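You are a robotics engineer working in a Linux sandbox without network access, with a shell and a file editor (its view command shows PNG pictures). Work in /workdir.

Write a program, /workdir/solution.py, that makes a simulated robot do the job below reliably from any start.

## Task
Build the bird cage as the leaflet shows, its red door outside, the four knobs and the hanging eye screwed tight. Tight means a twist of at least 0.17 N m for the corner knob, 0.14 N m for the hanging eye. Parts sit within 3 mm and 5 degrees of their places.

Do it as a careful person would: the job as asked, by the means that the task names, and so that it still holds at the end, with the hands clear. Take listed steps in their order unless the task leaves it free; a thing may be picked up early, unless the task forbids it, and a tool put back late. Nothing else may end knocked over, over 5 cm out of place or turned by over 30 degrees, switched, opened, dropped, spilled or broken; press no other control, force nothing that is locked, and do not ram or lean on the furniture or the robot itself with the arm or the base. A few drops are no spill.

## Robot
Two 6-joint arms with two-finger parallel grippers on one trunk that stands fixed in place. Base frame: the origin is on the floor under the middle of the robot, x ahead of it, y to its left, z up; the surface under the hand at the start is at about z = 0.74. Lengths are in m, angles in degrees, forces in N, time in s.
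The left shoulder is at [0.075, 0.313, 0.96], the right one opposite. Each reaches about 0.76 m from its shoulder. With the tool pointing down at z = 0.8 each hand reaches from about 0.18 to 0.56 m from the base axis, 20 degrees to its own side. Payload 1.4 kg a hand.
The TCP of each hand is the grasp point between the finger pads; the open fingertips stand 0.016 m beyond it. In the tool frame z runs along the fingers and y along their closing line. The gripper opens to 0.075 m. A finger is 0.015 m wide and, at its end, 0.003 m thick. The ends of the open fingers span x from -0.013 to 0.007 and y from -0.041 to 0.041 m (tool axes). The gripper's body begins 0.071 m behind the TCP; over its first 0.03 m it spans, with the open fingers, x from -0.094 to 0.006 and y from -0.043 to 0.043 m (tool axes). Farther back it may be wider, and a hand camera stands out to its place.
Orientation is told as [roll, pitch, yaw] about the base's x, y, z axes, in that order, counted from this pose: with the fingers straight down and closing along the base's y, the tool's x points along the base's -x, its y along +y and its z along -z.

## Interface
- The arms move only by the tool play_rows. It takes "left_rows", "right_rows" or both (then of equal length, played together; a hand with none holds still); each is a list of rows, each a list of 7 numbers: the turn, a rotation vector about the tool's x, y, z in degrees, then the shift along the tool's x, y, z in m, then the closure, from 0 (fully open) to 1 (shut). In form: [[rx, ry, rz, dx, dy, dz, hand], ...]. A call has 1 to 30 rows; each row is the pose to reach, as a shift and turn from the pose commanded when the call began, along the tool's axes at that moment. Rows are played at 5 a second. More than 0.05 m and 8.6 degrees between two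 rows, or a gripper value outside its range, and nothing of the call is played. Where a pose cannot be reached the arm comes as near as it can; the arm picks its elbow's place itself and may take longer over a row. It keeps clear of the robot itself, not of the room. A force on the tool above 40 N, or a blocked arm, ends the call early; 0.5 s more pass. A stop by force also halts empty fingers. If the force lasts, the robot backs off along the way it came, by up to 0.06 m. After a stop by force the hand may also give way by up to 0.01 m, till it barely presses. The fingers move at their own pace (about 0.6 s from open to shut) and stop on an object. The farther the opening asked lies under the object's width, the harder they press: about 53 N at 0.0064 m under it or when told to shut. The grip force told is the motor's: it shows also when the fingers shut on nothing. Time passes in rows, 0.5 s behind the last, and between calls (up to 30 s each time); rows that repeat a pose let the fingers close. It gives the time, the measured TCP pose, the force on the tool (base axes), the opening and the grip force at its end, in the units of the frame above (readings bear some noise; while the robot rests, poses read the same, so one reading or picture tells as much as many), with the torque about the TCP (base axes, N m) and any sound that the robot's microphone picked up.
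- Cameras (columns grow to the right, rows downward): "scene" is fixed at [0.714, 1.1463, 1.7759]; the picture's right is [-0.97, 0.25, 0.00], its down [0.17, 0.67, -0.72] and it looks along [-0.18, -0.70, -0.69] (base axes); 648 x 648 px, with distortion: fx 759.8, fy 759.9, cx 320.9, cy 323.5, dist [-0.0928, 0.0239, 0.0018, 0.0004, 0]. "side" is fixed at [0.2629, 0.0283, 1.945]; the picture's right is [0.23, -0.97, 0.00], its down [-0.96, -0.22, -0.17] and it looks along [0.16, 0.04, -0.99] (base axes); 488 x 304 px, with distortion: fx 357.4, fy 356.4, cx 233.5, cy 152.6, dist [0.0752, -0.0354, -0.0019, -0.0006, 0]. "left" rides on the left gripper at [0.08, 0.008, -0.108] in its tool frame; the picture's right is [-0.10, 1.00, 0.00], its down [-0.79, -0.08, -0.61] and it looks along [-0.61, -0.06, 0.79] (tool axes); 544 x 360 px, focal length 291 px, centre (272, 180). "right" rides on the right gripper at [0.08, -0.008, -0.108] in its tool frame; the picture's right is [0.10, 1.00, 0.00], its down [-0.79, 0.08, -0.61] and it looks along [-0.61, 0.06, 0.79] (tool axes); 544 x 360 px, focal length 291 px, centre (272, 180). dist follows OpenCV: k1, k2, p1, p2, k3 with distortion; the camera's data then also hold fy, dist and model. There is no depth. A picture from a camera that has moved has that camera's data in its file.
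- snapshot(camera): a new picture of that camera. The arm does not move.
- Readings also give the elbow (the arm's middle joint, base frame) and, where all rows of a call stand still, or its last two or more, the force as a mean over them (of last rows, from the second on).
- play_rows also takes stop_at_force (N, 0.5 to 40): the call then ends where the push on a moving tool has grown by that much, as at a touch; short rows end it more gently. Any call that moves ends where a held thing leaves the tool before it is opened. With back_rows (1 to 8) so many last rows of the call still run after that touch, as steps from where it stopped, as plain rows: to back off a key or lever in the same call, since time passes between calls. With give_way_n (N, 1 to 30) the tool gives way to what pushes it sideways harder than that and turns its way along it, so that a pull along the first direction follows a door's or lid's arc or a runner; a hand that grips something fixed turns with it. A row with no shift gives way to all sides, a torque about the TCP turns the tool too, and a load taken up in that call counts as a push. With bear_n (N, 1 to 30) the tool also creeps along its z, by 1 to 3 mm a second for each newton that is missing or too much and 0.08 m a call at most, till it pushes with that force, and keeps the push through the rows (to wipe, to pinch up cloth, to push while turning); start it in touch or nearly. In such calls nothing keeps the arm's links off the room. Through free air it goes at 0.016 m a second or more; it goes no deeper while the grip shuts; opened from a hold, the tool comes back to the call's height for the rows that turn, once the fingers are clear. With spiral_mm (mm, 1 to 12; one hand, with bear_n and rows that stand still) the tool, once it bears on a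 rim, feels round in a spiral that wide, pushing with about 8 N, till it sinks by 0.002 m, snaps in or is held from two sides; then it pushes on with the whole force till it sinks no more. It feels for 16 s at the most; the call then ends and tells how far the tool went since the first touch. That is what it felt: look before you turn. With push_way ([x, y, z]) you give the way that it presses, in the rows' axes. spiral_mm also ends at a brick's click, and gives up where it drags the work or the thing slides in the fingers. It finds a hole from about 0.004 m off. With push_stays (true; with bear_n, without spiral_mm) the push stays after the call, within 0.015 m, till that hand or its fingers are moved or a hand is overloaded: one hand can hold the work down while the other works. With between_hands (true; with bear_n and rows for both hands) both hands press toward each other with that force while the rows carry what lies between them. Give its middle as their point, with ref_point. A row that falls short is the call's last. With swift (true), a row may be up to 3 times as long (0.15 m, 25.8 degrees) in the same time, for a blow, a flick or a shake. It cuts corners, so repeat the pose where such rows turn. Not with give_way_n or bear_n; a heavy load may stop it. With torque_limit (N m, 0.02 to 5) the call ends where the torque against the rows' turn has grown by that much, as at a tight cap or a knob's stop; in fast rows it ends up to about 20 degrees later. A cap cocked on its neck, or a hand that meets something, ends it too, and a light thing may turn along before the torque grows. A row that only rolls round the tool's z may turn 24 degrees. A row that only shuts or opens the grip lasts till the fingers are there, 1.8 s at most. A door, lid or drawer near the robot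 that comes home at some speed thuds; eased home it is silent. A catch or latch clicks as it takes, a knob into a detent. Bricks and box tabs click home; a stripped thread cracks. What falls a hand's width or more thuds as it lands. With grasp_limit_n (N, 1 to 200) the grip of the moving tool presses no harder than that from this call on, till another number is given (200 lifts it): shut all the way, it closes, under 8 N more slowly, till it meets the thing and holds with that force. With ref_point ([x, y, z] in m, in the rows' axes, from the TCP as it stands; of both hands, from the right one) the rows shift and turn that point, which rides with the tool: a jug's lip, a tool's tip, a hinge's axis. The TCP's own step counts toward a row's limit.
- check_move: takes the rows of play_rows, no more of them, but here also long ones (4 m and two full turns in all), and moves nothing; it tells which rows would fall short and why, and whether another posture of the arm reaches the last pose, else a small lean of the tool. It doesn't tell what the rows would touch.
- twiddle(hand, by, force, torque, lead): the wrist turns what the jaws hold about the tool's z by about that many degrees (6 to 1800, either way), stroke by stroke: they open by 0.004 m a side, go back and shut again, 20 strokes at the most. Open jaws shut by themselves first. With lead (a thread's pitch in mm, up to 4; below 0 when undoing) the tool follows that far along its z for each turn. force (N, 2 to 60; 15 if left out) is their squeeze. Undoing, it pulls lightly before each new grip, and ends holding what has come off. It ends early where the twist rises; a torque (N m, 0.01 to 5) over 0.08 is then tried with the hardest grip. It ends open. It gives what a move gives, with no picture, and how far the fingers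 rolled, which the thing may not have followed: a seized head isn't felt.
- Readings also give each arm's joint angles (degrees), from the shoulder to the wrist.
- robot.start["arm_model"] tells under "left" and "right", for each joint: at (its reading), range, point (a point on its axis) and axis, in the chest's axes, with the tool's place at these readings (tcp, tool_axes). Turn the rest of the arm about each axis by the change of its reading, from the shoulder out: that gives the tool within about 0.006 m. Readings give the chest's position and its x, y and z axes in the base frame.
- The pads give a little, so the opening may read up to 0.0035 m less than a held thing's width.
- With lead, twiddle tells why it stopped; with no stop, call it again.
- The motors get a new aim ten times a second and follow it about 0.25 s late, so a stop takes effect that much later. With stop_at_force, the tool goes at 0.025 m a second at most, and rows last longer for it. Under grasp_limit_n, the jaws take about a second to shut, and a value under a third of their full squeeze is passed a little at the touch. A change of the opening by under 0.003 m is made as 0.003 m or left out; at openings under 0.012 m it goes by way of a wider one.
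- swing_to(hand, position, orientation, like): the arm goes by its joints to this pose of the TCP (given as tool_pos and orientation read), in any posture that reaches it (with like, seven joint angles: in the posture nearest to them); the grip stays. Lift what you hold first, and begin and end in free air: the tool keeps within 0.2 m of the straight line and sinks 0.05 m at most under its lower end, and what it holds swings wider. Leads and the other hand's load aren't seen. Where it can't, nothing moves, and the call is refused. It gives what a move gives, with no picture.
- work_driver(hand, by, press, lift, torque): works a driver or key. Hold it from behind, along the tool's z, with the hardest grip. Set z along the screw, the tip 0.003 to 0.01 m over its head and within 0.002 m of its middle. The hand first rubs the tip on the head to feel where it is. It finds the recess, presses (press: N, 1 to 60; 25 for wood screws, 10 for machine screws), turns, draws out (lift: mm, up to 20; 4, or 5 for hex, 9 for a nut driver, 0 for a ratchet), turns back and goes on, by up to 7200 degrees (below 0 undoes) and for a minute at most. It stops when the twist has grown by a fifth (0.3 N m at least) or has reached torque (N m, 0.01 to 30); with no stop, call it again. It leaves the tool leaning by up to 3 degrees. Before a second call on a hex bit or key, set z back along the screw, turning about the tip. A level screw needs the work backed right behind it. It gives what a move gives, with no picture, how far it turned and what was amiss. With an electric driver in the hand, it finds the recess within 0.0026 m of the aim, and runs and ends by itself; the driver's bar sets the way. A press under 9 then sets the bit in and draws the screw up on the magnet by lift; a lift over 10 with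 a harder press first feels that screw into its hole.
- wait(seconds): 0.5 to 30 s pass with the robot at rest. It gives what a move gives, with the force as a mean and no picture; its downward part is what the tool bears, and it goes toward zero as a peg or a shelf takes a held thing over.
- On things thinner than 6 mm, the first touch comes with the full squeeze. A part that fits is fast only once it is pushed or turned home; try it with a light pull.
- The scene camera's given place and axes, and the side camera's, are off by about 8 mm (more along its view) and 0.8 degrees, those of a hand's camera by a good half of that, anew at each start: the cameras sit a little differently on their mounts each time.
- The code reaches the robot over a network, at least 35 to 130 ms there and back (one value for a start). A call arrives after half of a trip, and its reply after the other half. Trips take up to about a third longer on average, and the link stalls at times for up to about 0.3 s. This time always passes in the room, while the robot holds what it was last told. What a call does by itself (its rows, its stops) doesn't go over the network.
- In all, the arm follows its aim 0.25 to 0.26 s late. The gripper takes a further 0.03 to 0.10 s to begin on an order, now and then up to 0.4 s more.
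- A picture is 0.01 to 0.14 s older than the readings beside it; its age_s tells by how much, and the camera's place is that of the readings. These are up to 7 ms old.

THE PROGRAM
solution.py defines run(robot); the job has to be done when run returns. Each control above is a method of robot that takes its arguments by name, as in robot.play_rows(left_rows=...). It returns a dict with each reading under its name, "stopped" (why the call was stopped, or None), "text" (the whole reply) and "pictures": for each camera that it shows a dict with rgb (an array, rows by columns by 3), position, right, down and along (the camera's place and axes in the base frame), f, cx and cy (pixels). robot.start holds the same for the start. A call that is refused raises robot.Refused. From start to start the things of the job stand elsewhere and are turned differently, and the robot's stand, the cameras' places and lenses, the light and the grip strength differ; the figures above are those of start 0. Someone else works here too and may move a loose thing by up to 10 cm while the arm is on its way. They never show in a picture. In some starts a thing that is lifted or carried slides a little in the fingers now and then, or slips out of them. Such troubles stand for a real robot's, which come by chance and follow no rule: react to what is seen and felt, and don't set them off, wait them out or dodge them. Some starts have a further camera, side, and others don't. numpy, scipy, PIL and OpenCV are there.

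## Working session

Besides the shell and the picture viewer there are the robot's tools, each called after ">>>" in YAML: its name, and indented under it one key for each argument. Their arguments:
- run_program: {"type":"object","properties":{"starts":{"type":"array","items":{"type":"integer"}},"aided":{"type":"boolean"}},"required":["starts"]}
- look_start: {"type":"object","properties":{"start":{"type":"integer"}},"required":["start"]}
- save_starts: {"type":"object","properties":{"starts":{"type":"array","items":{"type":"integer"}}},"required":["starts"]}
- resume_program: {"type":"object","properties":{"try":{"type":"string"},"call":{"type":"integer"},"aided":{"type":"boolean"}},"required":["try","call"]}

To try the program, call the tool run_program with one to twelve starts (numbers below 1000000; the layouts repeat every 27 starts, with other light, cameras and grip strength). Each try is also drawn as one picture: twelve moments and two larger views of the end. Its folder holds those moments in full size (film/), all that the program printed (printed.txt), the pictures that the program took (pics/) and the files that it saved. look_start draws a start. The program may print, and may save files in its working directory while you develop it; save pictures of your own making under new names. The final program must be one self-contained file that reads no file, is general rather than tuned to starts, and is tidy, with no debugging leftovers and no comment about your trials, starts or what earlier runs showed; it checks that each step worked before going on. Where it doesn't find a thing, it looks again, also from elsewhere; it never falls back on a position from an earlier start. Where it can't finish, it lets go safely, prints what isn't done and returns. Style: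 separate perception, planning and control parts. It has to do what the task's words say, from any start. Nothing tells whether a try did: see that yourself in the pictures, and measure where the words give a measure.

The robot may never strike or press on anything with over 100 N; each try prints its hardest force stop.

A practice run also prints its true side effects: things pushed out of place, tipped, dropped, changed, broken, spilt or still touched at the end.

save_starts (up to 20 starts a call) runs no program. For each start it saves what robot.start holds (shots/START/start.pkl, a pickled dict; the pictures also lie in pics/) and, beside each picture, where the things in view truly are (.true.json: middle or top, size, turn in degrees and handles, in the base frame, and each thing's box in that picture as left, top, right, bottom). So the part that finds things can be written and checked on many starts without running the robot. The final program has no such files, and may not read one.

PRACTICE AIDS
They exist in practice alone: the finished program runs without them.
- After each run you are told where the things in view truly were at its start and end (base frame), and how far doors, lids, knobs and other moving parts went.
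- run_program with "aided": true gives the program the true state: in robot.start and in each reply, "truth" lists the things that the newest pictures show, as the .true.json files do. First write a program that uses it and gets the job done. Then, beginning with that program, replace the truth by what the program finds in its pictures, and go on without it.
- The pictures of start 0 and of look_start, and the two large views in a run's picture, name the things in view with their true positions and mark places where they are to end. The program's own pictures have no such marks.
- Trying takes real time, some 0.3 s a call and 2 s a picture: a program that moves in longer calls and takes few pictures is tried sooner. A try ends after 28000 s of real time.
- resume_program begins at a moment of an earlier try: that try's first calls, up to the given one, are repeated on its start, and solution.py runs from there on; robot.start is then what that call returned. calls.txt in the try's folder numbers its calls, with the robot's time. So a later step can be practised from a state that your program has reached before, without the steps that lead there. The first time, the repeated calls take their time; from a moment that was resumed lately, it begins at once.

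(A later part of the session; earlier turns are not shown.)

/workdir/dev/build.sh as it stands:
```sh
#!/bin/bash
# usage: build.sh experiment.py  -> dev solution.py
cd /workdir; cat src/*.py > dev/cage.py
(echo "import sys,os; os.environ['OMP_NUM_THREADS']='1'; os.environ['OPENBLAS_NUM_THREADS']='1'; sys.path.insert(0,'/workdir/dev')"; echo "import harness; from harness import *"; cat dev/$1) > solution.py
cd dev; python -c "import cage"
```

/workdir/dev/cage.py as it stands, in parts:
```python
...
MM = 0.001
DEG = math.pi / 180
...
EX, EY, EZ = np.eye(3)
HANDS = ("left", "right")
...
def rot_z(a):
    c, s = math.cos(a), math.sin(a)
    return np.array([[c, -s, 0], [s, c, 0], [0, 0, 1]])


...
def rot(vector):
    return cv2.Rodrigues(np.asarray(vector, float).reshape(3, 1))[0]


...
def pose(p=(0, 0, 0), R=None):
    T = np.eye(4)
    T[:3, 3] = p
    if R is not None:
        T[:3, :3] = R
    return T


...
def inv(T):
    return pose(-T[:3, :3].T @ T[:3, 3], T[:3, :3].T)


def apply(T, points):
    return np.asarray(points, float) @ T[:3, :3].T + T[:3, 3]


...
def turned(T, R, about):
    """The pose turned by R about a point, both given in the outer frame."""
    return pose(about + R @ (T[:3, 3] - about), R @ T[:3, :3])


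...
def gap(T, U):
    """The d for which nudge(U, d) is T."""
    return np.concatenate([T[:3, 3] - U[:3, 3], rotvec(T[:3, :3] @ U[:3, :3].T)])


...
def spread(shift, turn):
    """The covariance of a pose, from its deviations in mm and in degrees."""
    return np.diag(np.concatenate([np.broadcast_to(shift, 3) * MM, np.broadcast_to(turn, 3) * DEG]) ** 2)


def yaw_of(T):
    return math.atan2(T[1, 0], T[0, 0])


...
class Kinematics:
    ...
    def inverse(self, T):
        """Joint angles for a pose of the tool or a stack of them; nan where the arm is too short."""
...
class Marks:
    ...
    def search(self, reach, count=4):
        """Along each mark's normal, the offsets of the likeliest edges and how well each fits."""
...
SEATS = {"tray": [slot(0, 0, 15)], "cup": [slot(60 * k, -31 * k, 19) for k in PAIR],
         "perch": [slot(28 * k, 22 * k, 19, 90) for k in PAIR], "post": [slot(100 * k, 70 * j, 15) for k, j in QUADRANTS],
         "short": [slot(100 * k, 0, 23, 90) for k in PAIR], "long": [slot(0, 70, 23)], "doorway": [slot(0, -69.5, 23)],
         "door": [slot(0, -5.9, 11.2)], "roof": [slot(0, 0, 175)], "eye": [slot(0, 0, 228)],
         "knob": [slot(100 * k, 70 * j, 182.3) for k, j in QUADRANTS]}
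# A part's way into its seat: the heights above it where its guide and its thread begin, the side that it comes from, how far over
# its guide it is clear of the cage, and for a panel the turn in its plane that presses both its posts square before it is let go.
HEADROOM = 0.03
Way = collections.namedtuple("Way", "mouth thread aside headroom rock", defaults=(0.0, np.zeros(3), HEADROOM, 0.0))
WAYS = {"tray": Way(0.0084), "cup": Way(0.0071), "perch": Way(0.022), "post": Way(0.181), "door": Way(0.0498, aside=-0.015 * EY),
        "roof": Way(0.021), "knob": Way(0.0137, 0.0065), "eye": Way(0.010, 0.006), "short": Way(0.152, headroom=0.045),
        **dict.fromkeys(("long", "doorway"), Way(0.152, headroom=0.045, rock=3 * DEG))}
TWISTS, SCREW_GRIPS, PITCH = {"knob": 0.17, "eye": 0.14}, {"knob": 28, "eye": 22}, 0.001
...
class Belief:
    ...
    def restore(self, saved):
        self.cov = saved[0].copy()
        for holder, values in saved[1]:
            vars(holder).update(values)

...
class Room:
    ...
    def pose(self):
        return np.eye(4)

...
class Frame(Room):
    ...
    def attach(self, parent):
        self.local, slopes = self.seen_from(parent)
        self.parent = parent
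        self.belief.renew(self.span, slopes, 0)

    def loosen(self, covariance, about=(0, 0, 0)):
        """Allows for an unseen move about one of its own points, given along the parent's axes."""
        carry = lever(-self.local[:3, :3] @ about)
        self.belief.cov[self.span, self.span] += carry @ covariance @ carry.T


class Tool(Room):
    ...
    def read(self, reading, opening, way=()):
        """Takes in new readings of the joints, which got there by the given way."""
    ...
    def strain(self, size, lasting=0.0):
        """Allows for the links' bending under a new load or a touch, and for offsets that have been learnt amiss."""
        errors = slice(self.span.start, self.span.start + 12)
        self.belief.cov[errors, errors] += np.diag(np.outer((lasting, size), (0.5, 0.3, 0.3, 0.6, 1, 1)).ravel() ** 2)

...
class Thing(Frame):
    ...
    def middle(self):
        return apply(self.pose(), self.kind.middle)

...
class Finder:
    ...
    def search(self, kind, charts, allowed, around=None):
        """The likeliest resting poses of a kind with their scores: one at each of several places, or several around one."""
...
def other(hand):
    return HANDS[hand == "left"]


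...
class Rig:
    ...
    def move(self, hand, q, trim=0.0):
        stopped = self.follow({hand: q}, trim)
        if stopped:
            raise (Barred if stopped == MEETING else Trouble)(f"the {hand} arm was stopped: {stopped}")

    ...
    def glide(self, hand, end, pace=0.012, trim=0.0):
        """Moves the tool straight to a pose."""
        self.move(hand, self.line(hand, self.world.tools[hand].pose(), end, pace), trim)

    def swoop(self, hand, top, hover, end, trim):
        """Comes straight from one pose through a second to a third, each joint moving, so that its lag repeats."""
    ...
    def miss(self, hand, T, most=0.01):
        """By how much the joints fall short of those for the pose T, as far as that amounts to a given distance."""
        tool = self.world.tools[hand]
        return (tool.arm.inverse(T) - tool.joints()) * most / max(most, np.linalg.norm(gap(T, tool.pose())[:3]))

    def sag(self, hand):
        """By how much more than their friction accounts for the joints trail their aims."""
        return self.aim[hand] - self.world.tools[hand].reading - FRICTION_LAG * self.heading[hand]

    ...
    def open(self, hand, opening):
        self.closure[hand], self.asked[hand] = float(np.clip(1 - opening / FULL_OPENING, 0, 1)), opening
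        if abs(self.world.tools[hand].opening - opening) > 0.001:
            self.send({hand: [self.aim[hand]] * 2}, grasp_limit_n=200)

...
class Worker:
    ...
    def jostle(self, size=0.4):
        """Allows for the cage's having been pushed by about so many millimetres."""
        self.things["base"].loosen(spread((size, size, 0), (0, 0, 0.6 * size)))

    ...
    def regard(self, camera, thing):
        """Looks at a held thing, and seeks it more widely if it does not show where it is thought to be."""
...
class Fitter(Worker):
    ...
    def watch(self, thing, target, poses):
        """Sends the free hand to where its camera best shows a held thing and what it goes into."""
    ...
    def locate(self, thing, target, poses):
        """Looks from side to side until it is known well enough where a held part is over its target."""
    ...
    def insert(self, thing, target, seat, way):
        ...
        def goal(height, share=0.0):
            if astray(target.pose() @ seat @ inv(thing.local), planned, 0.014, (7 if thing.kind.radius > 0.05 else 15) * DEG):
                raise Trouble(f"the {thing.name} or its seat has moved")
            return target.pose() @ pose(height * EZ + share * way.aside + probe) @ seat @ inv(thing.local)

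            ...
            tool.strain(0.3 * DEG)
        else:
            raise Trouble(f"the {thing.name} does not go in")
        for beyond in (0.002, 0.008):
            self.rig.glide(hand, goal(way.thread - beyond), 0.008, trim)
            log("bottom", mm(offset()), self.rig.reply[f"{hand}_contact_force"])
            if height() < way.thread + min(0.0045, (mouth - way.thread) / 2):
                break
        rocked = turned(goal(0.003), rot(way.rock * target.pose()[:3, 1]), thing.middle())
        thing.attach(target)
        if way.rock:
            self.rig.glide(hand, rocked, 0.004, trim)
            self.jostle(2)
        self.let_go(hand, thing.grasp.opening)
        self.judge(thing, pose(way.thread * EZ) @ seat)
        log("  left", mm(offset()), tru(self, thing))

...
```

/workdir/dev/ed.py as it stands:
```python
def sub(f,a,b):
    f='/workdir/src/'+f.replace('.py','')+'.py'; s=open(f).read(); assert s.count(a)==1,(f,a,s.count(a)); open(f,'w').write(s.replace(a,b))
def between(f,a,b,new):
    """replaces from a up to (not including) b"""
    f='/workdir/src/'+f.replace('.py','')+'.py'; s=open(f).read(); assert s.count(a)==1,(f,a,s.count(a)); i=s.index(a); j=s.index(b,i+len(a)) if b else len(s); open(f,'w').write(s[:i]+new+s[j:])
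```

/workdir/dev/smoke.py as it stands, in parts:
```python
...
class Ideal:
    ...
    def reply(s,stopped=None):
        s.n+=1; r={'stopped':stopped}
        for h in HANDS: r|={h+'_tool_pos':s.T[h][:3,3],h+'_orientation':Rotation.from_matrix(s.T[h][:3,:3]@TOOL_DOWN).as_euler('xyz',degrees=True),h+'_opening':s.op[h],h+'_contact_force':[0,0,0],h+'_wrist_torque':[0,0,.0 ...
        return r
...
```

>>> resume_program:
  try: "047_start278"
  call: 573
  aided: true

```text
start 278: the program ran to its end; ended at 1616 s after 158 calls; force stops 0; side effects: none; picture: runs/050_start278/film.png
truly, at the start (base frame, m): cage base middle [0.501, 0.132, 0.838], turned -147.0 degrees; cage floor insert middle [0.33, -0.139, 0.753], turned -86.0 degrees; short cage panel middle [0.4, 0.38, 0.823], turned -90.0 degrees; short cage panel middle [0.46, 0.38, 0.823], turned -90.0 degrees; doorway cage panel middle [0.515, 0.38, 0.823], turned -90.0 degrees; long cage panel middle [0.58, 0.38, 0.823], turned -90.0 degrees; cage door middle [0.31, 0.6, 0.745], turned 180.0 degrees; corner post middle [0.33, 0.465, 0.828], turned -90.0 degrees; corner post middle [0.33, 0.408, 0.828], turned -90.0 degrees; corner post middle [0.33, 0.351, 0.828], turned -90.0 degrees; corner post middle [0.33, 0.294, 0.828], turned -90.0 degrees; perch middle [0.38, 0.528, 0.787], turned -90.0 degrees; seed cup middle [0.484, -0.362, 0.755], turned -1.0 degrees; perch middle [0.46, 0.528, 0.787], turned -90.0 degrees; seed cup middle [0.297, -0.313, 0.755], turned 91.0 degrees; cage roof middle [0.539, -0.169, 0.771], turned 177.0 degrees
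truly, at the end (base frame, m): cage base middle [0.383, -0.006, 0.838], turned -102.0 degrees; cage floor insert middle [0.383, -0.005, 0.768], turned 79.0 degrees; short cage panel middle [0.404, 0.092, 0.838], turned 167.0 degrees; short cage panel middle [0.363, -0.105, 0.838], turned 168.0 degrees; doorway cage panel middle [0.31, 0.009, 0.838], turned -102.0 degrees; long cage panel middle [0.452, -0.021, 0.838], turned -102.0 degrees; cage door middle [0.31, 0.6, 0.745], turned 180.0 degrees; corner post middle [0.335, 0.107, 0.835], turned 168.0 degrees; corner post middle [0.294, -0.09, 0.835], turned 166.0 degrees; corner post middle [0.472, 0.078, 0.835], turned 169.0 degrees; corner post middle [0.432, -0.118, 0.835], turned -98.0 degrees; perch middle [0.399, -0.037, 0.798], turned 168.0 degrees; seed cup middle [0.426, 0.048, 0.774], turned 35.0 degrees; perch middle [0.367, 0.026, 0.798], turned 168.0 degrees; seed cup middle [0.341, -0.058, 0.774], turned 173.0 degrees; cage roof middle [0.581, -0.229, 0.771], turned 169.0 degrees
+3 -1.2 down [0, 0] rock [[0, 0]] open [0, 0] cage [-1.  0.  0.]
+3 -1.8 down [0, 0] rock [[0, 0]] open [0, 0] cage [0. 0. 0.]
+3 1.2 down [-1, 0] rock [[1, 1]] open [1, 1] cage [-1.  0.  0.]
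-3+3 -1.2 down [-5, 4] rock [[1, 1], [0, 0]] open [0, 0] cage [-1.  0.  0.]
-3+3 -1.8 down [-1, 3] rock [[0, 0], [0, 0]] open [0, 0] cage [-1.  0.  0.]
-3+3 1.2 down [0, -2] rock [[0, -3], [0, 0]] open [0, 0] cage [-1. -1.  0.]
+5 -1.2 down [1, 0] rock [[0, 0]] open [0, 0] cage [-3. -1.  0.]
+5 -1.8 down [-1, 0] rock [[-1, -1]] open [-1, -1] cage [-3. -1.  0.]
+5 1.2 down [1, -2] rock [[0, 0]] open [0, 0] cage [-2. -1.  0.]
+3-3 -1.2 down [-3, 0] rock [[0, 0], [0, 0]] open [0, 0] cage [-2.  0.  0.]
+3-3 -1.8 down [0, 1] rock [[0, 0], [0, 0]] open [0, 0] cage [-2. -1.  0.]
+3-3 1.2 down [2, -5] rock [[0, 0], [0, 0]] open [0, 0] cage [0. 0. 0.]
-5 -1.2 down [0, 0] rock [[0, 0]] open [0, 0] cage [0. 1. 0.]
-5 -1.8 down [-4, 0] rock [[1, 1]] open [0, 1] cage [-1.  0.  0.]
-5 1.2 down [5, 0] rock [[0, -2]] open [0, -2] cage [0. 0. 0.]
```

```bash
cd /workdir/dev; cat > /tmp/e.py <<'E'
from ed import *
sub('k_fit','''        rocked = turned(goal(0.003), rot(way.rock * target.pose()[:3, 1]), thing.middle())
        thing.attach(target)
        if way.rock:
            self.rig.glide(hand, rocked, 0.004, trim)
            self.jostle(2)
''','''        rocked = [turned(goal(0.003), rot(angle * DEG * target.pose()[:3, 1]), thing.middle()) for angle in way.rocks]
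        thing.attach(target)
        for T in rocked:
            self.rig.glide(hand, T, 0.004, trim)
            self.jostle(1.5)
''')
sub('e_kit','''for a panel the turn in its plane that presses both its posts square before it is let go.''','''for a panel the turns in its plane (degrees) by which its ends press the posts square.''')
sub('e_kit','''headroom rock", defaults=(0.0, np.zeros(3), HEADROOM, 0.0))''','''headroom rocks", defaults=(0.0, np.zeros(3), HEADROOM, ()))''')
sub('e_kit','''rock=3 * DEG''','''rocks=(-3, 3)''')
E
PYTHONPATH=. python /tmp/e.py; cd ../runs; for r in 047_start{270,272,274,277,283,278}; do echo "== $r"; python - $r <<'E'
import sys
L=[l.rstrip() for l in open(sys.argv[1]+'/log.txt') if not l.startswith('    see')]
k=[i for i,l in enumerate(L) if 'CHECKPOINT knob' in l][-1]
for l in L[k:]:
    if any(w in l for w in('route','TROUBLE','hold','CHECKPOINT','screwed','found','MOVED')): print(l[:130])
E
done
```

```text
== 047_start270
[1327] CHECKPOINT knob 2 3338s 3185r 267c 351M 233m
[1327] route eye inf NONE
[1327] TROUBLE there is no way to bring the eye to its place
[1330] route eye 18 NONE
[1330] route eye 9.3 r[1,-6,8]p52>table
[1340] hold [-0.3 -0.9 0.6 | 1.7 -0.4 -1.6]
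[1342] hold [-0.2 -0.0 0.4 | 0.1 -0.2 0.1]
[1346] CHECKPOINT eye 3378s 3209r 273c 351M 234m
[1346] route eye 13.4 r[0,0,5]p80>air l[0,0,28]p45>seat
[1356] hold [0.9 0.0 0.8 | -1.1 0.1 -0.5]
[1357] TROUBLE the right arm was stopped: stopped in row 9 (right hand): the held thing left the tool; the commanded pose is now t
[1376] found eye [ 464.14 -341.49  747.04] [ 460.56 -315.75  798.37] 101
[1376] route eye 15.9 r[0,0,5]p53>air l[0,0,28]p30>seat
[1384] hold [-0.0 0.3 -0.1 | -0.7 1.5 -0.5]
[1386] hold [0.2 -0.1 0.4 | 0.3 -0.4 0.3]
[1400] hold [0.4 0.1 -0.0 | 0.8 0.7 0.4]
[1400] CHECKPOINT over 3511s 3281r 285c 351M 176m
[1492]   screwed 2 [0.4 0.6 2.0 | 0.3 -0.2 60.9]
[1492] CHECKPOINT eye 3783s 3519r 296c 351M 201m
== 047_start272
[1260] CHECKPOINT knob 3 3371s 3215r 337c 435M 237m
[1260] route eye 2.6 r[0,0,5]p75>seat
[1269] hold [-1.6 0.1 -0.7 | -2.3 1.0 1.7]
[1272] hold [-0.2 -0.0 -0.2 | -0.3 0.4 -0.5]
[1272] CHECKPOINT over 3395s 3228r 338c 435M 237m
[1339] TROUBLE the eye does not go in
[1343] route eye inf NONE
[1343] TROUBLE there is no way to bring the eye to its place
[1345] route eye 18 NONE
[1345] route eye 7.5 r[0,0,5]p25>table
[1348] hold [0.0 0.0 -0.4 | 0.4 0.8 0.1]
[1352] CHECKPOINT eye 3536s 3389r 361c 435M 238m
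[1352] route eye 5.3 r[0,0,5]p75>seat
[1360] hold [0.4 -0.1 -0.3 | 3.2 2.8 -2.2]
[1363] hold [-0.2 -0.0 0.5 | 0.7 -1.1 0.6]
[1363] CHECKPOINT over 3554s 3400r 361c 435M 238m
[1457]   screwed 2 [-0.3 0.4 0.8 | 0.9 -0.8 74.9]
[1457] CHECKPOINT eye 3820s 3629r 371c 435M 238m
== 047_start274
[1156] CHECKPOINT knob 3 3009s 2929r 264c 346M 238m
[1156] route eye 12.9 r[0,0,5]p62>air l[0,0,28]p75>seat
[1165] hold [0.5 0.2 0.4 | 0.3 -1.0 0.1]
[1169] hold [-0.1 0.0 -0.4 | 0.0 -0.1 -0.1]
[1182] hold [0.3 -0.1 -0.6 | 1.1 2.5 -0.3]
[1182] CHECKPOINT over 3067s 2964r 267c 346M 239m
[1238] TROUBLE the eye does not go in
[1242] route eye 0.1 l[0,0,28]p79>seat
[1244] hold [-0.0 0.0 0.0 | -0.1 -0.1 0.1]
[1244] CHECKPOINT over 3179s 3080r 281c 346M 239m
[1304] TROUBLE the eye does not go in
[1308] route eye 18 NONE
[1308] route eye inf NONE
[1308] route eye 1.4 l[0,0,28]p54>table
[1311] hold [-0.1 0.0 0.2 | 0.3 -0.4 0.1]
[1315] CHECKPOINT eye 3316s 3234r 306c 346M 219m
[1315] route eye 0.4 r[0,0,28]p45>seat
[1326] hold [-0.8 0.0 1.7 | -0.5 -1.7 0.4]
[1329] hold [0.0 -0.1 -0.1 | -0.3 -0.5 -0.4]
[1329] CHECKPOINT over 3351s 3249r 307c 346M 219m
[1417]   screwed 2 [-0.9 0.4 1.2 | 1.0 -1.5 151.1]
[1417] CHECKPOINT eye 3604s 3471r 315c 346M 221m
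== 047_start277
[1170] CHECKPOINT knob 1 3076s 2943r 261c 368M 267m
[1170] route eye 2.7 r[0,0,5]p75>seat
[1179] hold [-2.8 0.1 -1.5 | 1.6 1.0 -1.1]
[1182] hold [0.2 0.0 -0.1 | -0.4 -0.2 1.1]
[1182] CHECKPOINT over 3101s 2956r 262c 368M 267m
[1255] TROUBLE the eye does not go in
[1259] route eye inf NONE
[1259] TROUBLE there is no way to bring the eye to its place
[1261] route eye 18 NONE
[1261] route eye 6.7 r[0,0,5]p27>table
[1264] hold [0.9 -0.0 -0.0 | 0.4 -1.7 0.1]
[1268] CHECKPOINT eye 3252s 3178r 286c 368M 267m
[1268] route eye 3.9 r[0,0,5]p60>seat
[1277] hold [-0.7 -0.1 1.0 | -4.1 -1.3 1.9]
[1280] hold [-0.5 -0.1 0.5 | 1.5 -0.3 -0.7]
[1280] CHECKPOINT over 3280s 3191r 287c 368M 267m
[1386] MOVED base [397.  -1. 838.] -113.0 0 from estimate 2
[1391]   screwed 2 [-1.9 0.7 0.9 | 1.6 -1.2 127.6]
[1391] CHECKPOINT eye 3595s 3468r 297c 368M 267m
== 047_start283
[1264] CHECKPOINT knob 3 3396s 3367r 405c 456M 220m
[1264] route eye 4.3 r[0,0,5]p60>seat
[1273] hold [-0.8 0.0 -0.3 | -0.6 -1.3 0.8]
[1277] hold [0.1 -0.0 0.1 | -0.0 0.2 -0.0]
[1277] CHECKPOINT over 3426s 3382r 406c 456M 220m
[1341] TROUBLE the eye does not go in
[1345] route eye 15.8 r[0,0,5]p75>air l[0,0,28]p30>seat
[1349] hold [-0.3 -0.0 0.8 | 0.5 0.4 -0.1]
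[1362] hold [-0.1 0.2 1.4 | -0.2 -1.0 0.6]
[1362] CHECKPOINT over 3588s 3529r 422c 456M 227m
[1436] MOVED base [417.   1. 838.] -111.0 0 from estimate 3
[1477] MOVED base [410.   5. 838.] -118.0 0 from estimate 11
[1477] MOVED short [364. -84. 838.] 152.0 0 from estimate 24
[1477] MOVED doorway [344.  40. 838.] -118.0 0 from estimate 15
[1477] MOVED long [473. -29. 838.] -118.0 0 from estimate 14
[1477] MOVED door [333.  45. 808.] -118.0 2 from estimate 15
[1477] MOVED post [301. -51. 835.] -117.0 0 from estimate 25
[1477] MOVED post [ 425. -117.  835.] -118.0 0 from estimate 26
[1477] MOVED perch [416. -31. 798.] 152.0 0 from estimate 15
[1477] MOVED cup [355. -34. 774.] -107.0 0 from estimate 18
[1493]   screwed 2 [-1.6 0.6 1.0 | 0.3 0.0 166.6]
[1493] CHECKPOINT eye 3948s 3828r 433c 456M 227m
== 047_start278
[1317] CHECKPOINT knob 1 3400s 3310r 321c 360M 270m
[1317] route eye 5.4 r[0,0,5]p90>seat
[1326] hold [-0.5 0.1 -0.1 | 2.7 2.9 1.2]
[1331] hold [-0.2 0.1 0.3 | -0.4 0.2 -0.1]
[1331] TROUBLE the eye has turned in the fingers
[1333] route eye inf NONE
[1333] TROUBLE there is no way to bring the eye to its place
[1335] route eye 18 NONE
[1335] route eye 7.3 r[0,0,5]p15>table
[1338] hold [-0.0 0.0 0.1 | 0.5 0.5 -0.5]
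[1342] CHECKPOINT eye 3461s 3353r 330c 360M 270m
[1342] route eye 4.6 r[0,0,5]p75>seat
[1351] hold [0.8 -0.0 0.2 | 6.3 2.5 -3.9]
[1354] hold [1.2 0.2 -0.2 | -2.0 -2.0 2.7]
[1354] CHECKPOINT over 3482s 3365r 332c 360M 270m
[1493] TROUBLE the eye is not as it was thought to be
[1518] TROUBLE the eye is not as it was thought to be
[1530] MOVED base [399.   5. 838.] -111.0 0 from estimate 4
[1546]   screwed 2 [-0.2 0.6 1.0 | 0.2 -0.2 76.6]
[1546] CHECKPOINT eye 3933s 3728r 353c 360M 270m
```

```bash
cd /workdir/runs; python - <<'E'
import re,glob
for r in sorted(glob.glob('047_*')):
    L=[l.rstrip() for l in open(r+'/log.txt') if not l.startswith('    see')]
    k=[i for i,l in enumerate(L) if 'CHECKPOINT knob' in l][-1]
    print('==',r); row=''; st=None
    for l in L[k:]:
        if 'route eye' in l and 'seat' in l: rt=l[l.index('route eye')+10:]
        if 'CHECKPOINT over' in l: print('  ',rt)
        m=re.search(r'^\[(\d+)\] +(hover|seen|down|bottom|left) \[([-\d. |]+)\]',l)
        if not m: continue
        v=m.group(3).replace('|','').split()
        if m.group(2)=='down': row=f'     {m.group(1)} down '+' '.join(v[:3]); st='d'
        elif m.group(2)=='seen' and st=='d':
            if r[-3:] in('272','274','277','283','278'): print(row,'seen',' '.join(v[:5]))
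            else: print(row,'seen',' '.join(v[:5])) if float(v[2])<8 else print('     x',end='')
            st=None
        elif m.group(2)=='left': print('     left',' '.join(v[:5]))
E
```

```text
== 047_start270
   15.9 r[0,0,5]p53>air l[0,0,28]p30>seat
     1412 down 0.1 -0.5 5.1 seen 0.1 -0.0 5.3 0.4 0.0
     left 0.1 -0.3 6.0 0.6 -0.2
== 047_start271
   12.6 r[0,0,5]p44>air l[0,0,28]p30>seat
     1325 down 0.4 0.5 4.9 seen 0.4 0.4 5.2 -0.0 0.3
     left 0.4 0.4 5.5 0.0 0.0
== 047_start272
   2.6 r[0,0,5]p75>seat
     1279 down -1.2 0.9 9.3 seen -1.1 1.1 9.8 0.5 0.9
     1284 down -0.9 1.3 9.0 seen -1.2 0.7 9.5 0.3 0.7
     1289 down -1.2 0.6 8.9 seen -0.6 1.4 9.1 0.5 0.9
     1298 down -0.1 1.2 9.4 seen -0.6 1.2 9.9 0.7 1.2
     1307 down -1.5 0.1 9.1 seen -2.0 -0.2 10.0 1.5 0.9
     1314 down -0.0 0.2 9.4 seen -0.1 0.5 9.5 1.3 1.4
     1325 down -1.3 0.9 9.1 seen -1.4 0.6 9.4 0.3 1.0
     1330 down -3.1 -1.6 10.1 seen -3.2 -1.5 10.4 0.9 0.9
     1335 down 0.8 0.6 8.7 seen 0.5 0.5 9.2 -0.1 1.0
   5.3 r[0,0,5]p75>seat
     1373 down -0.5 -0.1 4.9 seen -0.7 -0.1 4.7 0.5 -0.5
     left -0.4 -0.2 5.1 -0.5 1.1
== 047_start273
   12.3 r[0,0,5]p82>air l[0,0,28]p75>seat
     1135 down -0.0 0.1 4.6 seen 0.6 0.5 5.3 0.1 -0.6
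     left 0.4 0.5 5.6 0.2 -0.1
== 047_start274
   12.9 r[0,0,5]p62>air l[0,0,28]p75>seat
     1190 down 0.1 1.0 8.7 seen 0.2 1.4 9.0 1.5 0.1
     1195 down 0.1 1.9 9.0 seen 0.5 2.0 8.9 1.1 -0.0
     1200 down 0.4 0.5 9.3 seen 0.9 0.7 9.4 1.2 -0.3
     1207 down 0.3 1.8 8.9 seen 0.5 2.1 9.3 0.7 -0.3
     1212 down -0.5 0.8 8.0 seen -0.2 0.4 8.3 -0.4 -0.1
     1217 down 0.8 0.4 9.3 seen 1.1 0.6 9.8 0.4 -0.3
     1226 down -0.5 1.6 8.7 seen -0.3 2.0 9.4 0.7 -0.6
     1231 down -0.2 -0.3 8.5 seen -0.2 0.4 8.9 0.9 0.0
     1236 down 2.5 2.1 10.2 seen 2.9 2.8 10.7 1.4 -0.5
   0.1 l[0,0,28]p79>seat
     1254 down 0.6 0.7 8.9 seen -0.3 0.3 8.9 -0.2 0.5
     1259 down 1.1 1.2 9.4 seen 1.0 1.5 10.0 0.7 -0.1
     1264 down 0.1 0.4 9.4 seen -0.2 -0.5 9.7 0.2 -0.1
     1271 down 1.0 2.0 9.6 seen 1.3 2.2 10.1 1.2 -0.7
     1276 down 0.1 1.2 9.4 seen 0.3 1.4 9.9 1.1 -0.2
     1281 down 2.0 0.8 9.6 seen 2.5 0.5 10.0 0.8 -0.5
     1288 down 1.0 3.6 9.5 seen 0.9 4.0 10.0 1.5 -0.3
     1295 down -0.2 0.1 9.0 seen -0.3 -0.1 9.2 1.0 -0.1
     1300 down 2.5 2.5 9.7 seen 2.6 1.7 10.1 0.3 -0.2
   0.4 r[0,0,28]p45>seat
     1337 down -0.2 0.2 4.6 seen -0.5 0.5 4.4 0.9 0.1
     left -0.6 0.0 5.1 0.0 0.0
== 047_start275
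   4.9 r[0,0,5]p90>seat
     x     1183 down -0.8 0.1 4.7 seen -0.5 1.2 3.9 -0.2 -0.2
     left -0.7 0.9 4.7 -0.0 -0.1
== 047_start276
   13.2 r[0,0,5]p57>air l[0,0,28]p90>seat
     1151 down -0.6 0.2 4.6 seen -0.4 -0.3 4.7 -0.2 -0.6
     left -0.0 -0.4 5.9 0.2 0.1
== 047_start277
   2.7 r[0,0,5]p75>seat
     1191 down -2.3 1.3 10.2 seen -2.0 1.3 11.3 -0.1 0.6
     1196 down -2.0 0.7 10.8 seen -2.4 1.1 11.4 1.3 1.1
     1201 down -1.2 -1.0 9.1 seen -1.2 -0.9 9.6 0.4 0.8
     1210 down -0.1 0.2 10.8 seen -0.2 1.1 11.4 0.6 1.9
     1217 down -3.7 1.0 10.7 seen -3.9 0.9 11.1 0.7 1.4
     1222 down -1.1 0.6 10.8 seen -2.4 0.9 11.2 1.0 0.3
     1233 down -0.9 2.2 10.9 seen -1.7 1.9 11.7 0.9 1.2
     1242 down -1.3 -0.8 9.2 seen -1.2 -0.7 9.5 -0.0 0.9
     1251 down -0.3 2.1 11.3 seen -0.6 1.8 11.8 0.8 1.3
   3.9 r[0,0,5]p60>seat
     1288 down -1.2 -0.1 4.6 seen -1.1 -0.3 4.9 -0.1 -1.0
     left -0.9 0.4 4.1 0.6 -0.0
== 047_start278
   4.6 r[0,0,5]p75>seat
     1364 down -2.3 1.5 8.9 seen -2.0 1.5 9.6 -0.8 -0.4
     1369 down -1.6 1.0 9.0 seen -1.3 1.3 9.2 1.8 0.2
     1374 down -1.9 0.4 9.9 seen -2.2 0.4 10.7 0.7 0.9
     1383 down -0.9 0.6 8.6 seen -1.3 1.0 8.2 0.8 -1.2
     1392 down -2.8 0.4 10.2 seen -3.1 0.6 9.6 -0.2 -1.4
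     1401 down 0.5 0.6 8.8 seen 0.8 0.1 8.9 0.4 -0.1
     1410 down -1.5 2.3 9.2 seen -1.2 2.2 9.1 -0.1 1.0
     1415 down -2.6 -0.1 9.8 seen -3.1 -0.8 10.0 0.5 1.0
     1420 down 0.5 1.9 7.9 seen 0.5 1.4 7.6 0.3 0.6
     left 0.1 0.7 5.2 0.2 -0.8
== 047_start279
   3.3 r[0,0,5]p90>seat
     1277 down -1.2 -0.3 7.5 seen -0.9 0.3 7.3 0.2 0.8
     left -1.0 0.7 5.0 -0.5 -0.6
== 047_start283
   4.3 r[0,0,5]p60>seat
     1285 down -0.7 0.3 8.3 seen -0.5 0.5 8.6 0.2 0.4
     1290 down -0.8 0.5 8.5 seen -0.9 0.1 8.8 0.5 1.1
     1295 down -0.9 -0.5 8.6 seen -0.7 -0.2 8.9 0.4 0.6
     1302 down -0.6 0.8 8.9 seen -0.9 0.7 9.1 0.1 0.3
     1307 down -1.4 0.6 9.1 seen -1.8 0.4 9.4 1.0 0.4
     1312 down -0.2 -0.2 8.9 seen -0.7 -0.2 9.1 0.5 0.6
     1321 down -1.1 1.0 9.2 seen -1.3 1.1 9.2 0.8 0.3
     1330 down -1.4 -0.5 8.8 seen -1.3 -0.4 9.2 0.7 0.2
     1337 down 1.3 1.8 10.7 seen 1.3 1.9 10.8 1.2 0.6
   15.8 r[0,0,5]p75>air l[0,0,28]p30>seat
     1370 down -0.8 0.1 3.9 seen -1.1 -0.4 4.0 -0.7 0.2
     left -0.2 1.5 3.8 0.7 -0.2
== 047_start287
   3.1 r[0,0,5]p75>seat
     1127 down -0.6 0.6 6.1 seen -0.8 0.4 6.2 -0.1 0.3
     left -0.9 -0.1 5.2 0.0 -0.8
```

```bash
cd /workdir/runs; python - <<'E'
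import re,glob,collections
out=collections.defaultdict(list)
for r in sorted(glob.glob('04[67]_*')):
    L=[l.rstrip() for l in open(r+'/log.txt') if not l.startswith('    see')]
    seq=[];name=None;rt=''
    def flush():
        global seq
        if len(seq)>2 and name!='eye': out[name].append(f"{r[-3:]} {rt[-22:]} "+' '.join(seq))
        seq=[]
    for l in L:
        m=re.search(r'route (\w+)',l)
        if m: flush(); name=m.group(1); rt=l
        m=re.search(r'^\[(\d+)\] +(down) \[([-\d. |]+)\]',l)
        if m: v=m.group(3).replace('|','').split(); seq.append(f'({v[0]},{v[1]},{v[2]})')
    flush()
for k,v in out.items():
    print(k)
    for x in v: print('  ',x[:210])
E
```

```text
tray
   254 .7 l[28,22,19]p45>seat (-0.4,-3.7,7.6) (-2.4,-2.5,8.7) (-0.7,-4.1,6.5) (0.2,0.9,3.1)
   260  r[-28,-22,19]p30>seat (-1.0,0.3,8.7) (-0.9,2.9,8.7) (-0.4,-0.5,2.5)
   270  l[-28,-22,19]p45>seat (0.7,-1.8,8.3) (2.5,-3.4,9.0) (3.7,-3.9,8.6) (3.1,0.1,6.9) (1.7,-4.6,8.8) (3.8,-4.9,8.8) (2.6,-0.1,6.0)
   270  l[-28,-22,19]p45>seat (0.6,-1.7,8.1) (1.4,-0.6,6.6) (3.7,-5.4,9.1) (4.8,-3.6,8.8) (1.0,-3.9,8.4) (1.8,-0.8,6.2) (1.8,-2.1,8.5)
   275 .8 r[28,22,19]p30>seat (-1.4,0.2,6.3) (-0.9,1.6,8.9) (-0.2,0.1,2.9)
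   279  r[-28,-22,19]p45>seat (-0.7,-0.4,7.1) (-4.8,1.7,6.8) (-1.2,-0.5,7.8) (-0.7,3.8,7.8) (-3.1,2.0,6.7) (0.6,-0.3,2.7)
knob
   254 3 4.1 l[0,0,9]p90>seat (0.8,-0.1,13.0) (0.4,-0.2,12.0) (1.0,-0.1,12.6) (0.4,1.5,14.1) (0.0,0.9,16.5) (1.0,-0.6,9.6)
   256 7>air r[0,0,9]p45>seat (-1.3,-0.1,12.1) (-1.2,-0.0,12.5) (-0.1,-0.7,8.4)
   261 3 6.9 l[0,0,9]p45>seat (1.5,1.0,12.5) (1.1,0.6,12.3) (1.0,1.1,11.8) (0.8,1.8,9.4)
   269 4 4.9 l[0,0,9]p60>seat (-0.5,0.5,13.7) (0.4,0.2,13.6) (-0.2,-0.9,6.7)
   271 2 3.0 r[0,0,9]p45>seat (-0.2,1.6,9.6) (-3.7,0.1,15.4) (-0.9,-1.5,9.1)
   272 1 2.2 l[0,0,9]p45>seat (0.5,0.6,12.3) (1.4,1.6,12.9) (-0.1,1.6,8.1)
   273 4 2.0 l[0,0,9]p75>seat (0.0,-0.1,12.6) (0.1,0.5,12.4) (-0.2,-0.6,12.5) (1.8,2.5,14.3) (-1.5,-0.3,9.0)
   278 2 3.0 r[0,0,9]p75>seat (-2.1,-0.6,15.9) (-1.7,0.8,15.5) (-1.7,-0.4,15.7) (0.3,0.9,15.0) (-2.6,0.8,15.5) (-0.1,-0.7,15.0) (-1.5,1.5,15.3) (-2.8,-0.1,15.6) (0.6,1.7,14.3)
   278 2 4.0 r[0,0,9]p71>seat (-1.4,0.8,15.1) (-0.3,0.9,14.9) (-0.2,-0.4,15.1) (-1.0,1.8,14.8) (-2.3,0.5,15.4) (-1.1,-0.5,15.1) (-1.8,2.1,14.8) (-1.8,-0.9,15.3) (1.7,1.7,13.0)
   278 3 1.9 l[0,0,9]p75>seat (0.3,1.3,12.4) (0.0,0.7,12.5) (0.7,1.3,12.9) (1.3,0.8,7.2)
perch
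   256  2.4 l[0,0,73]p30>seat (0.2,0.5,20.8) (0.7,1.3,20.9) (1.1,0.5,22.1) (2.1,1.8,21.9) (-0.8,1.0,20.3) (2.4,-1.2,22.4) (-1.6,0.3,16.6)
   272  1.0 l[0,0,73]p15>seat (-0.5,-0.1,19.5) (-0.3,-0.4,20.2) (-0.5,-0.5,20.1) (0.0,-0.4,20.5) (-1.3,-0.1,19.7) (3.0,-0.5,21.8) (-0.4,0.8,20.7) (-1.1,-0.6,16.6)
   283  1.3 l[0,0,73]p15>seat (-0.7,0.4,19.0) (-0.5,0.0,19.7) (1.5,0.1,21.4) (-0.8,0.3,18.7)
post
   277 1.5 r[0,0,105]p45>seat (-1.7,-1.0,178.9) (-1.2,-0.6,178.5) (-0.6,-0.3,175.4)
```

```bash
cd /workdir/dev; cat > xstir.py <<'E'
def run(robot):
    w=restore(robot,'047_start283',1277); th=w.things['eye']; base=w.things['base']; hand=th.parent.hand; tool=w.tools[hand]
    way=WAYS['eye']; mouth=way.mouth; rng=np.random.default_rng(1)
    yaw=yaw_of(inv(base.pose())@th.pose()); seat=SEATS['eye'][0]@pose(R=rot_z(yaw))
    trim=0.8*w.rig.sag(hand); probe=np.zeros(3)
    def goal(z,d=np.zeros(3),a=0): return base.pose()@pose(z*EZ+probe+d)@seat@pose(R=rot_z(a))@inv(th.local)
    def off(): return gap(inv(base.pose())@th.pose(),seat)
    def s(): return str(np.round(off()[:3]*1e3,1))
    poses=[goal(z) for z in np.linspace(way.thread,mouth+way.headroom,5)]
    above=mouth+.006
    w.watch(th,base,poses); w.regard(other(hand),th)
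    for k in range(24):
        probe[:]=0
        w.rig.swoop(hand,goal(mouth+HEADROOM),goal(above),goal(above),trim); trim+=w.rig.miss(hand,goal(above),.005)/(1.3 if k<2 else 3)
        tool.strain(.3*DEG); w.jostle(); th.loosen(spread((0.5, 0.1, 0.5), 1), th.grasp.centre)
        if k==0: w.locate(th,base,poses)
        for c in HANDS: w.regard(c,th)
        probe[:]=rot_z(2.4*k)@EX*(.0012 if k<12 else .002)
        w.rig.swoop(hand,goal(mouth+HEADROOM),goal(mouth+.005),goal(mouth-.006),trim); a=s(); v=('r2.5','r4','tw')[k%3]
        if off()[2]>mouth-.0035:
            t=np.arange(1,25)/24
            if v=='tw': P=[goal(mouth-.006,a=15*DEG*math.sin(4*math.pi*x)) for x in t]
            else: P=[goal(mouth-.006,rot_z(5*math.pi*x)@EX*float(v[1:])*MM*min(1,3*x,5*(1-x))) for x in t]
            w.rig.move(hand,tool.arm.inverse(np.array(P)),trim)
            print(k,v,np.round(probe[:2]*1e3,1),a,'->',s(),'IN' if off()[2]<mouth-.0035 else '',harness.TRUE.get('base',{}).get('centre'))
        else: print(k,'at once',np.round(probe[:2]*1e3,1),a)
    w.rig.glide(hand,goal(mouth+HEADROOM))
E
./build.sh xstir.py
```

```text
(no output)
```

>>> resume_program:
  try: "047_start283"
  call: 1277
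  aided: true

```text
start 283: the program ran to its end; ended at 3786 s after 147 calls; force stops 0; side effects: cg eye is still touched; picture: runs/051_start283/film.png
truly, at the start (base frame, m): cage base middle [0.576, 0.048, 0.838], turned -92.0 degrees; cage floor insert middle [0.443, -0.193, 0.753], turned -81.0 degrees; short cage panel middle [0.5, 0.33, 0.823], turned -90.0 degrees; short cage panel middle [0.56, 0.33, 0.823], turned -90.0 degrees; doorway cage panel middle [0.615, 0.33, 0.823], turned -90.0 degrees; long cage panel middle [0.68, 0.33, 0.823], turned -90.0 degrees; cage door middle [0.525, 0.193, 0.758], turned -163.0 degrees; corner post middle [0.43, 0.415, 0.828], turned -90.0 degrees; corner post middle [0.43, 0.358, 0.828], turned -90.0 degrees; corner post middle [0.43, 0.301, 0.828], turned -90.0 degrees; corner post middle [0.43, 0.244, 0.828], turned -90.0 degrees; perch middle [0.48, 0.478, 0.787], turned -90.0 degrees; seed cup middle [0.556, -0.438, 0.755], turned 147.0 degrees; perch middle [0.56, 0.478, 0.787], turned -90.0 degrees; seed cup middle [0.676, -0.463, 0.755], turned 117.0 degrees; cage roof middle [0.682, -0.205, 0.771], turned -177.0 degrees
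truly, at the end (base frame, m): cage base middle [0.416, 0.0, 0.838], turned -111.0 degrees; cage floor insert middle [0.416, 0.0, 0.768], turned -112.0 degrees; short cage panel middle [0.452, 0.093, 0.838], turned 159.0 degrees; short cage panel middle [0.381, -0.093, 0.838], turned 158.0 degrees; doorway cage panel middle [0.346, 0.028, 0.838], turned -111.0 degrees; long cage panel middle [0.482, -0.026, 0.838], turned -111.0 degrees; cage door middle [0.336, 0.032, 0.808], turned -111.0 degrees; corner post middle [0.388, 0.119, 0.835], turned -114.0 degrees; corner post middle [0.314, -0.067, 0.835], turned -110.0 degrees; corner post middle [0.518, 0.068, 0.835], turned 159.0 degrees; corner post middle [0.445, -0.119, 0.835], turned -111.0 degrees; perch middle [0.426, -0.035, 0.798], turned 158.0 degrees; seed cup middle [0.365, -0.044, 0.774], turned -100.0 degrees; perch middle [0.406, 0.034, 0.798], turned 158.0 degrees; seed cup middle [0.467, 0.044, 0.774], turned -167.0 degrees; cage roof middle [0.416, 0.001, 0.946], turned -111.0 degrees
0 r2.5 [1.2 0. ] [-0.6 -0.3  8.5] -> [-0.3  1.7  8.8]  [0.416, 0.001, 0.838]
1 r4 [-0.9  0.8] [-0.7  0.5  8.9] -> [-1.   1.3  9.1]  [0.416, 0.001, 0.838]
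2 tw [ 0.1 -1.2] [-0.2 -1.2  8.7] -> [-0.7 -0.8  8.7]  [0.416, 0.0, 0.838]
3 r2.5 [0.7 1. ] [-0.3  0.5  8.7] -> [-0.   0.8  8.6]  [0.416, 0.001, 0.838]
4 r4 [-1.2 -0.2] [-0.9 -0.3  8.3] -> [-0.6  0.5  9.1]  [0.416, 0.001, 0.838]
5 tw [ 1.  -0.6] [ 0.1 -1.   9.3] -> [-0.3 -0.6  8.7]  [0.416, 0.0, 0.838]
6 r2.5 [-0.3  1.2] [-0.9  0.8  8.7] -> [-0.7  1.4  8.9]  [0.416, 0.001, 0.838]
7 r4 [-0.6 -1.1] [-0.9 -1.1  9.1] -> [-0.5  0.2  8.7]  [0.416, 0.001, 0.838]
8 tw [1.1 0.4] [ 1.3  0.7 10.7] -> [-0.5  0.4  8.7]  [0.416, 0.0, 0.838]
9 r2.5 [-1.1  0.5] [-1.3 -0.9  8.9] -> [-0.9  0.3  9.1]  [0.416, 0.001, 0.838]
10 r4 [ 0.5 -1.1] [-0.7 -0.8  8.5] -> [-0.6 -0.9  9. ]  [0.416, 0.0, 0.838]
11 tw [0.4 1.1] [-0.6  1.2  8.6] -> [-0.8  0.7  8.5]  [0.416, 0.0, 0.838]
12 r2.5 [-1.7 -1. ] [-1.5 -1.2  9.4] -> [-1.1 -0.3  8.3]  [0.416, 0.001, 0.838]
13 r4 [ 2.  -0.4] [ 1.9 -0.7 10.4] -> [0.4 0.1 8. ]  [0.416, 0.0, 0.838]
14 tw [-1.2  1.6] [-0.8  1.5  9.2] -> [-3.8  1.7 11.1]  [0.416, 0.0, 0.838]
15 r2.5 [-0.3 -2. ] [-0.4 -1.2  9.4] -> [-0.4 -0.6  7.9]  [0.416, 0.0, 0.838]
16 r4 [1.5 1.3] [ 1.6  1.9 11. ] -> [-0.2  0.7  8.7]  [0.416, 0.0, 0.838]
17 tw [-2.   0.1] [-1.5  0.3  8.1] -> [-1.4  0.1  8. ]  [0.416, 0.0, 0.838]
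18 r2.5 [ 1.4 -1.4] [ 1.2 -1.2 10.7] -> [-0.1 -0.2  8.4]  [0.416, 0.0, 0.838]
19 r4 [-0.1  2. ] [-0.8  1.6  9.3] -> [-0.5  1.5  8. ]  [0.416, 0.0, 0.838]
20 tw [-1.3 -1.5] [-1.7 -1.   9.9] -> [-1.5 -0.5  8.1]  [0.416, 0.0, 0.838]
21 r2.5 [2.  0.3] [ 0.9  0.4 10. ] -> [0.5 0.4 7.9]  [0.416, 0.0, 0.838]
22 r4 [-1.6  1.1] [-1.3  1.   9.3] -> [-0.9  1.2  8.2]  [0.416, 0.0, 0.838]
23 tw [ 0.4 -2. ] [ 0.  -1.3  8.9] -> [ 0.1 -1.3  7.4]  [0.416, 0.0, 0.838]
```

```bash
cd /workdir/dev; python - <<'E'
s=open('xstir.py').read()
a=s.index('    for k in range(24):')
s=s[:a]+'''    def tilted(z,d,tv): return turned(goal(z,d),rot(base.pose()[:3,:3]@tv),apply(base.pose(),seat[:3,3]+z*EZ))
    for k in range(14):
        w.rig.swoop(hand,goal(mouth+HEADROOM),goal(above),goal(above),trim); trim+=w.rig.miss(hand,goal(above),.005)/(1.3 if k<2 else 3)
        tool.strain(.3*DEG); w.jostle(); th.loosen(spread((0.5, 0.1, 0.5), 1), th.grasp.centre)
        if k==0: w.locate(th,base,poses)
        if k%3==0:
            for c in HANDS: w.regard(c,th)
        Z=np.zeros(3)
        if k<8:
            tv=rot_z(k*math.pi/2)@EX*(4 if k<4 else 8)*DEG
            w.rig.swoop(hand,tilted(mouth+HEADROOM,Z,tv),tilted(mouth+.005,Z,tv),tilted(mouth-.006,Z,tv),trim); a=mm(off())
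            P=[tilted(mouth-.006,rot_z(5*math.pi*x)@EX*2.5*MM*min(1,3*x,3*(1-x)),tv) for x in np.arange(1,19)/18]
            w.rig.move(hand,tool.arm.inverse(np.array(P)),trim); print(k,np.round(tv/DEG),a,'->',mm(off()),w.rig.reply[hand+'_contact_force'])
        else:
            w.rig.swoop(hand,goal(mouth+HEADROOM),goal(mouth+.005),goal(mouth-.006),trim); a=mm(off()); t=np.arange(1,29)/28
            if k<10: P=[tilted(mouth-.006,Z,rot_z(4*math.pi*x)@EX*(5 if k==8 else 9)*DEG*min(1,4*x,4*(1-x))) for x in t]
            elif k<12: P=[goal(mouth-.006-.008*min(1,3*x),rot_z(5*math.pi*x)@EX*3*MM*min(1,3*x,3*(1-x))) for x in t]
            else: P=[goal(mouth-.006,a=(-1)**k*40*DEG*math.sin(math.pi*x)) for x in t]
            try: w.rig.move(hand,tool.arm.inverse(np.array(P)),trim)
            except Trouble as e: print(e)
            print(k,a,'->',mm(off()),w.rig.reply[hand+'_contact_force'])
    w.rig.glide(hand,goal(mouth+HEADROOM))
'''
open('xstir.py','w').write(s)
E
./build.sh xstir.py
```

```text
(no output)
```

>>> resume_program:
  try: "047_start283"
  call: 1277
  aided: true

```text
start 283: the program ran to its end; ended at 3623 s after 66 calls; force stops 0; side effects: cg eye is still touched; picture: runs/052_start283/film.png
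truly, at the start (base frame, m): cage base middle [0.576, 0.048, 0.838], turned -92.0 degrees; cage floor insert middle [0.443, -0.193, 0.753], turned -81.0 degrees; short cage panel middle [0.5, 0.33, 0.823], turned -90.0 degrees; short cage panel middle [0.56, 0.33, 0.823], turned -90.0 degrees; doorway cage panel middle [0.615, 0.33, 0.823], turned -90.0 degrees; long cage panel middle [0.68, 0.33, 0.823], turned -90.0 degrees; cage door middle [0.525, 0.193, 0.758], turned -163.0 degrees; corner post middle [0.43, 0.415, 0.828], turned -90.0 degrees; corner post middle [0.43, 0.358, 0.828], turned -90.0 degrees; corner post middle [0.43, 0.301, 0.828], turned -90.0 degrees; corner post middle [0.43, 0.244, 0.828], turned -90.0 degrees; perch middle [0.48, 0.478, 0.787], turned -90.0 degrees; seed cup middle [0.556, -0.438, 0.755], turned 147.0 degrees; perch middle [0.56, 0.478, 0.787], turned -90.0 degrees; seed cup middle [0.676, -0.463, 0.755], turned 117.0 degrees; cage roof middle [0.682, -0.205, 0.771], turned -177.0 degrees
truly, at the end (base frame, m): cage base middle [0.416, 0.001, 0.838], turned -111.0 degrees; cage floor insert middle [0.416, 0.0, 0.768], turned -112.0 degrees; short cage panel middle [0.452, 0.093, 0.839], turned 159.0 degrees; short cage panel middle [0.381, -0.093, 0.838], turned 158.0 degrees; doorway cage panel middle [0.346, 0.028, 0.838], turned -111.0 degrees; long cage panel middle [0.482, -0.026, 0.839], turned -111.0 degrees; cage door middle [0.336, 0.032, 0.808], turned -111.0 degrees; corner post middle [0.388, 0.119, 0.835], turned -114.0 degrees; corner post middle [0.314, -0.067, 0.835], turned -110.0 degrees; corner post middle [0.518, 0.068, 0.835], turned 159.0 degrees; corner post middle [0.445, -0.119, 0.835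], turned -111.0 degrees; perch middle [0.426, -0.035, 0.798], turned 158.0 degrees; seed cup middle [0.365, -0.044, 0.774], turned -100.0 degrees; perch middle [0.406, 0.034, 0.798], turned 158.0 degrees; seed cup middle [0.467, 0.044, 0.774], turned -167.0 degrees; cage roof middle [0.416, 0.001, 0.946], turned -111.0 degrees
0 [4. 0. 0.] [-0.6 -0.9 9.5 | 4.9 0.7 -0.0] -> [0.2 -0.4 9.4 | 5.5 0.6 0.0] [-0.2, -4.0, -0.6]
1 [0. 4. 0.] [-0.1 0.3 9.4 | 0.5 4.6 0.2] -> [-0.6 0.4 9.2 | 1.0 4.1 0.3] [-0.6, -0.9, 0.4]
2 [-4.  0.  0.] [-1.2 0.2 8.2 | -3.6 0.8 -0.0] -> [-1.6 -0.1 8.1 | -3.2 0.4 0.1] [-1.6, -4.4, 0.7]
3 [-0. -4.  0.] [-0.4 0.6 9.7 | 1.0 -3.3 -0.2] -> [-0.4 0.9 9.8 | 1.1 -3.4 -0.1] [0.1, -4.1, -0.6]
4 [ 8. -0.  0.] [-0.4 0.1 10.3 | 8.6 0.7 0.0] -> [-0.4 -0.8 9.8 | 9.2 0.9 0.2] [-0.6, -2.5, 0.0]
5 [0. 8. 0.] [0.6 0.7 10.7 | 1.0 8.6 -0.2] -> [0.4 0.5 10.2 | 1.5 8.4 0.3] [-1.5, -2.8, -0.6]
6 [-8.  0.  0.] [-1.2 -0.1 8.0 | -7.4 0.6 0.1] -> [-0.9 0.9 8.1 | -7.0 0.4 0.2] [-1.4, -3.9, -0.7]
7 [-0. -8.  0.] [-1.0 -0.0 10.4 | 0.7 -7.3 -0.1] -> [-1.1 0.6 10.4 | 1.3 -7.5 0.1] [-1.1, 0.5, 0.5]
8 [-0.5 0.1 8.7 | 0.6 0.5 -0.2] -> [-1.0 0.5 9.1 | 1.8 0.2 -0.2] [-0.9, 2.1, 0.2]
9 [-0.5 -0.5 8.5 | 0.8 0.7 -0.1] -> [-0.2 -0.5 8.9 | 1.5 0.1 -0.4] [0.7, 0.6, -1.6]
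10 [-1.3 0.4 8.5 | 0.6 1.0 -0.1] -> [-0.8 0.6 8.4 | 2.4 0.9 -0.1] [-1.6, -5.3, 1.0]
11 [-1.2 0.4 8.5 | 0.6 0.8 -0.1] -> [-1.3 1.3 8.5 | 2.3 1.2 -0.4] [-0.1, -2.2, 1.0]
12 [-0.9 -0.3 9.2 | 0.7 0.7 -0.2] -> [2.3 0.9 11.0 | 2.4 0.1 -0.3] [-1.0, -5.4, -0.1]
the right arm cannot reach
13 [-0.5 -0.0 9.2 | 0.6 0.8 0.1] -> [-0.5 -0.0 9.2 | 0.6 0.8 0.1] [0.0, -1.1, 2.7]
```

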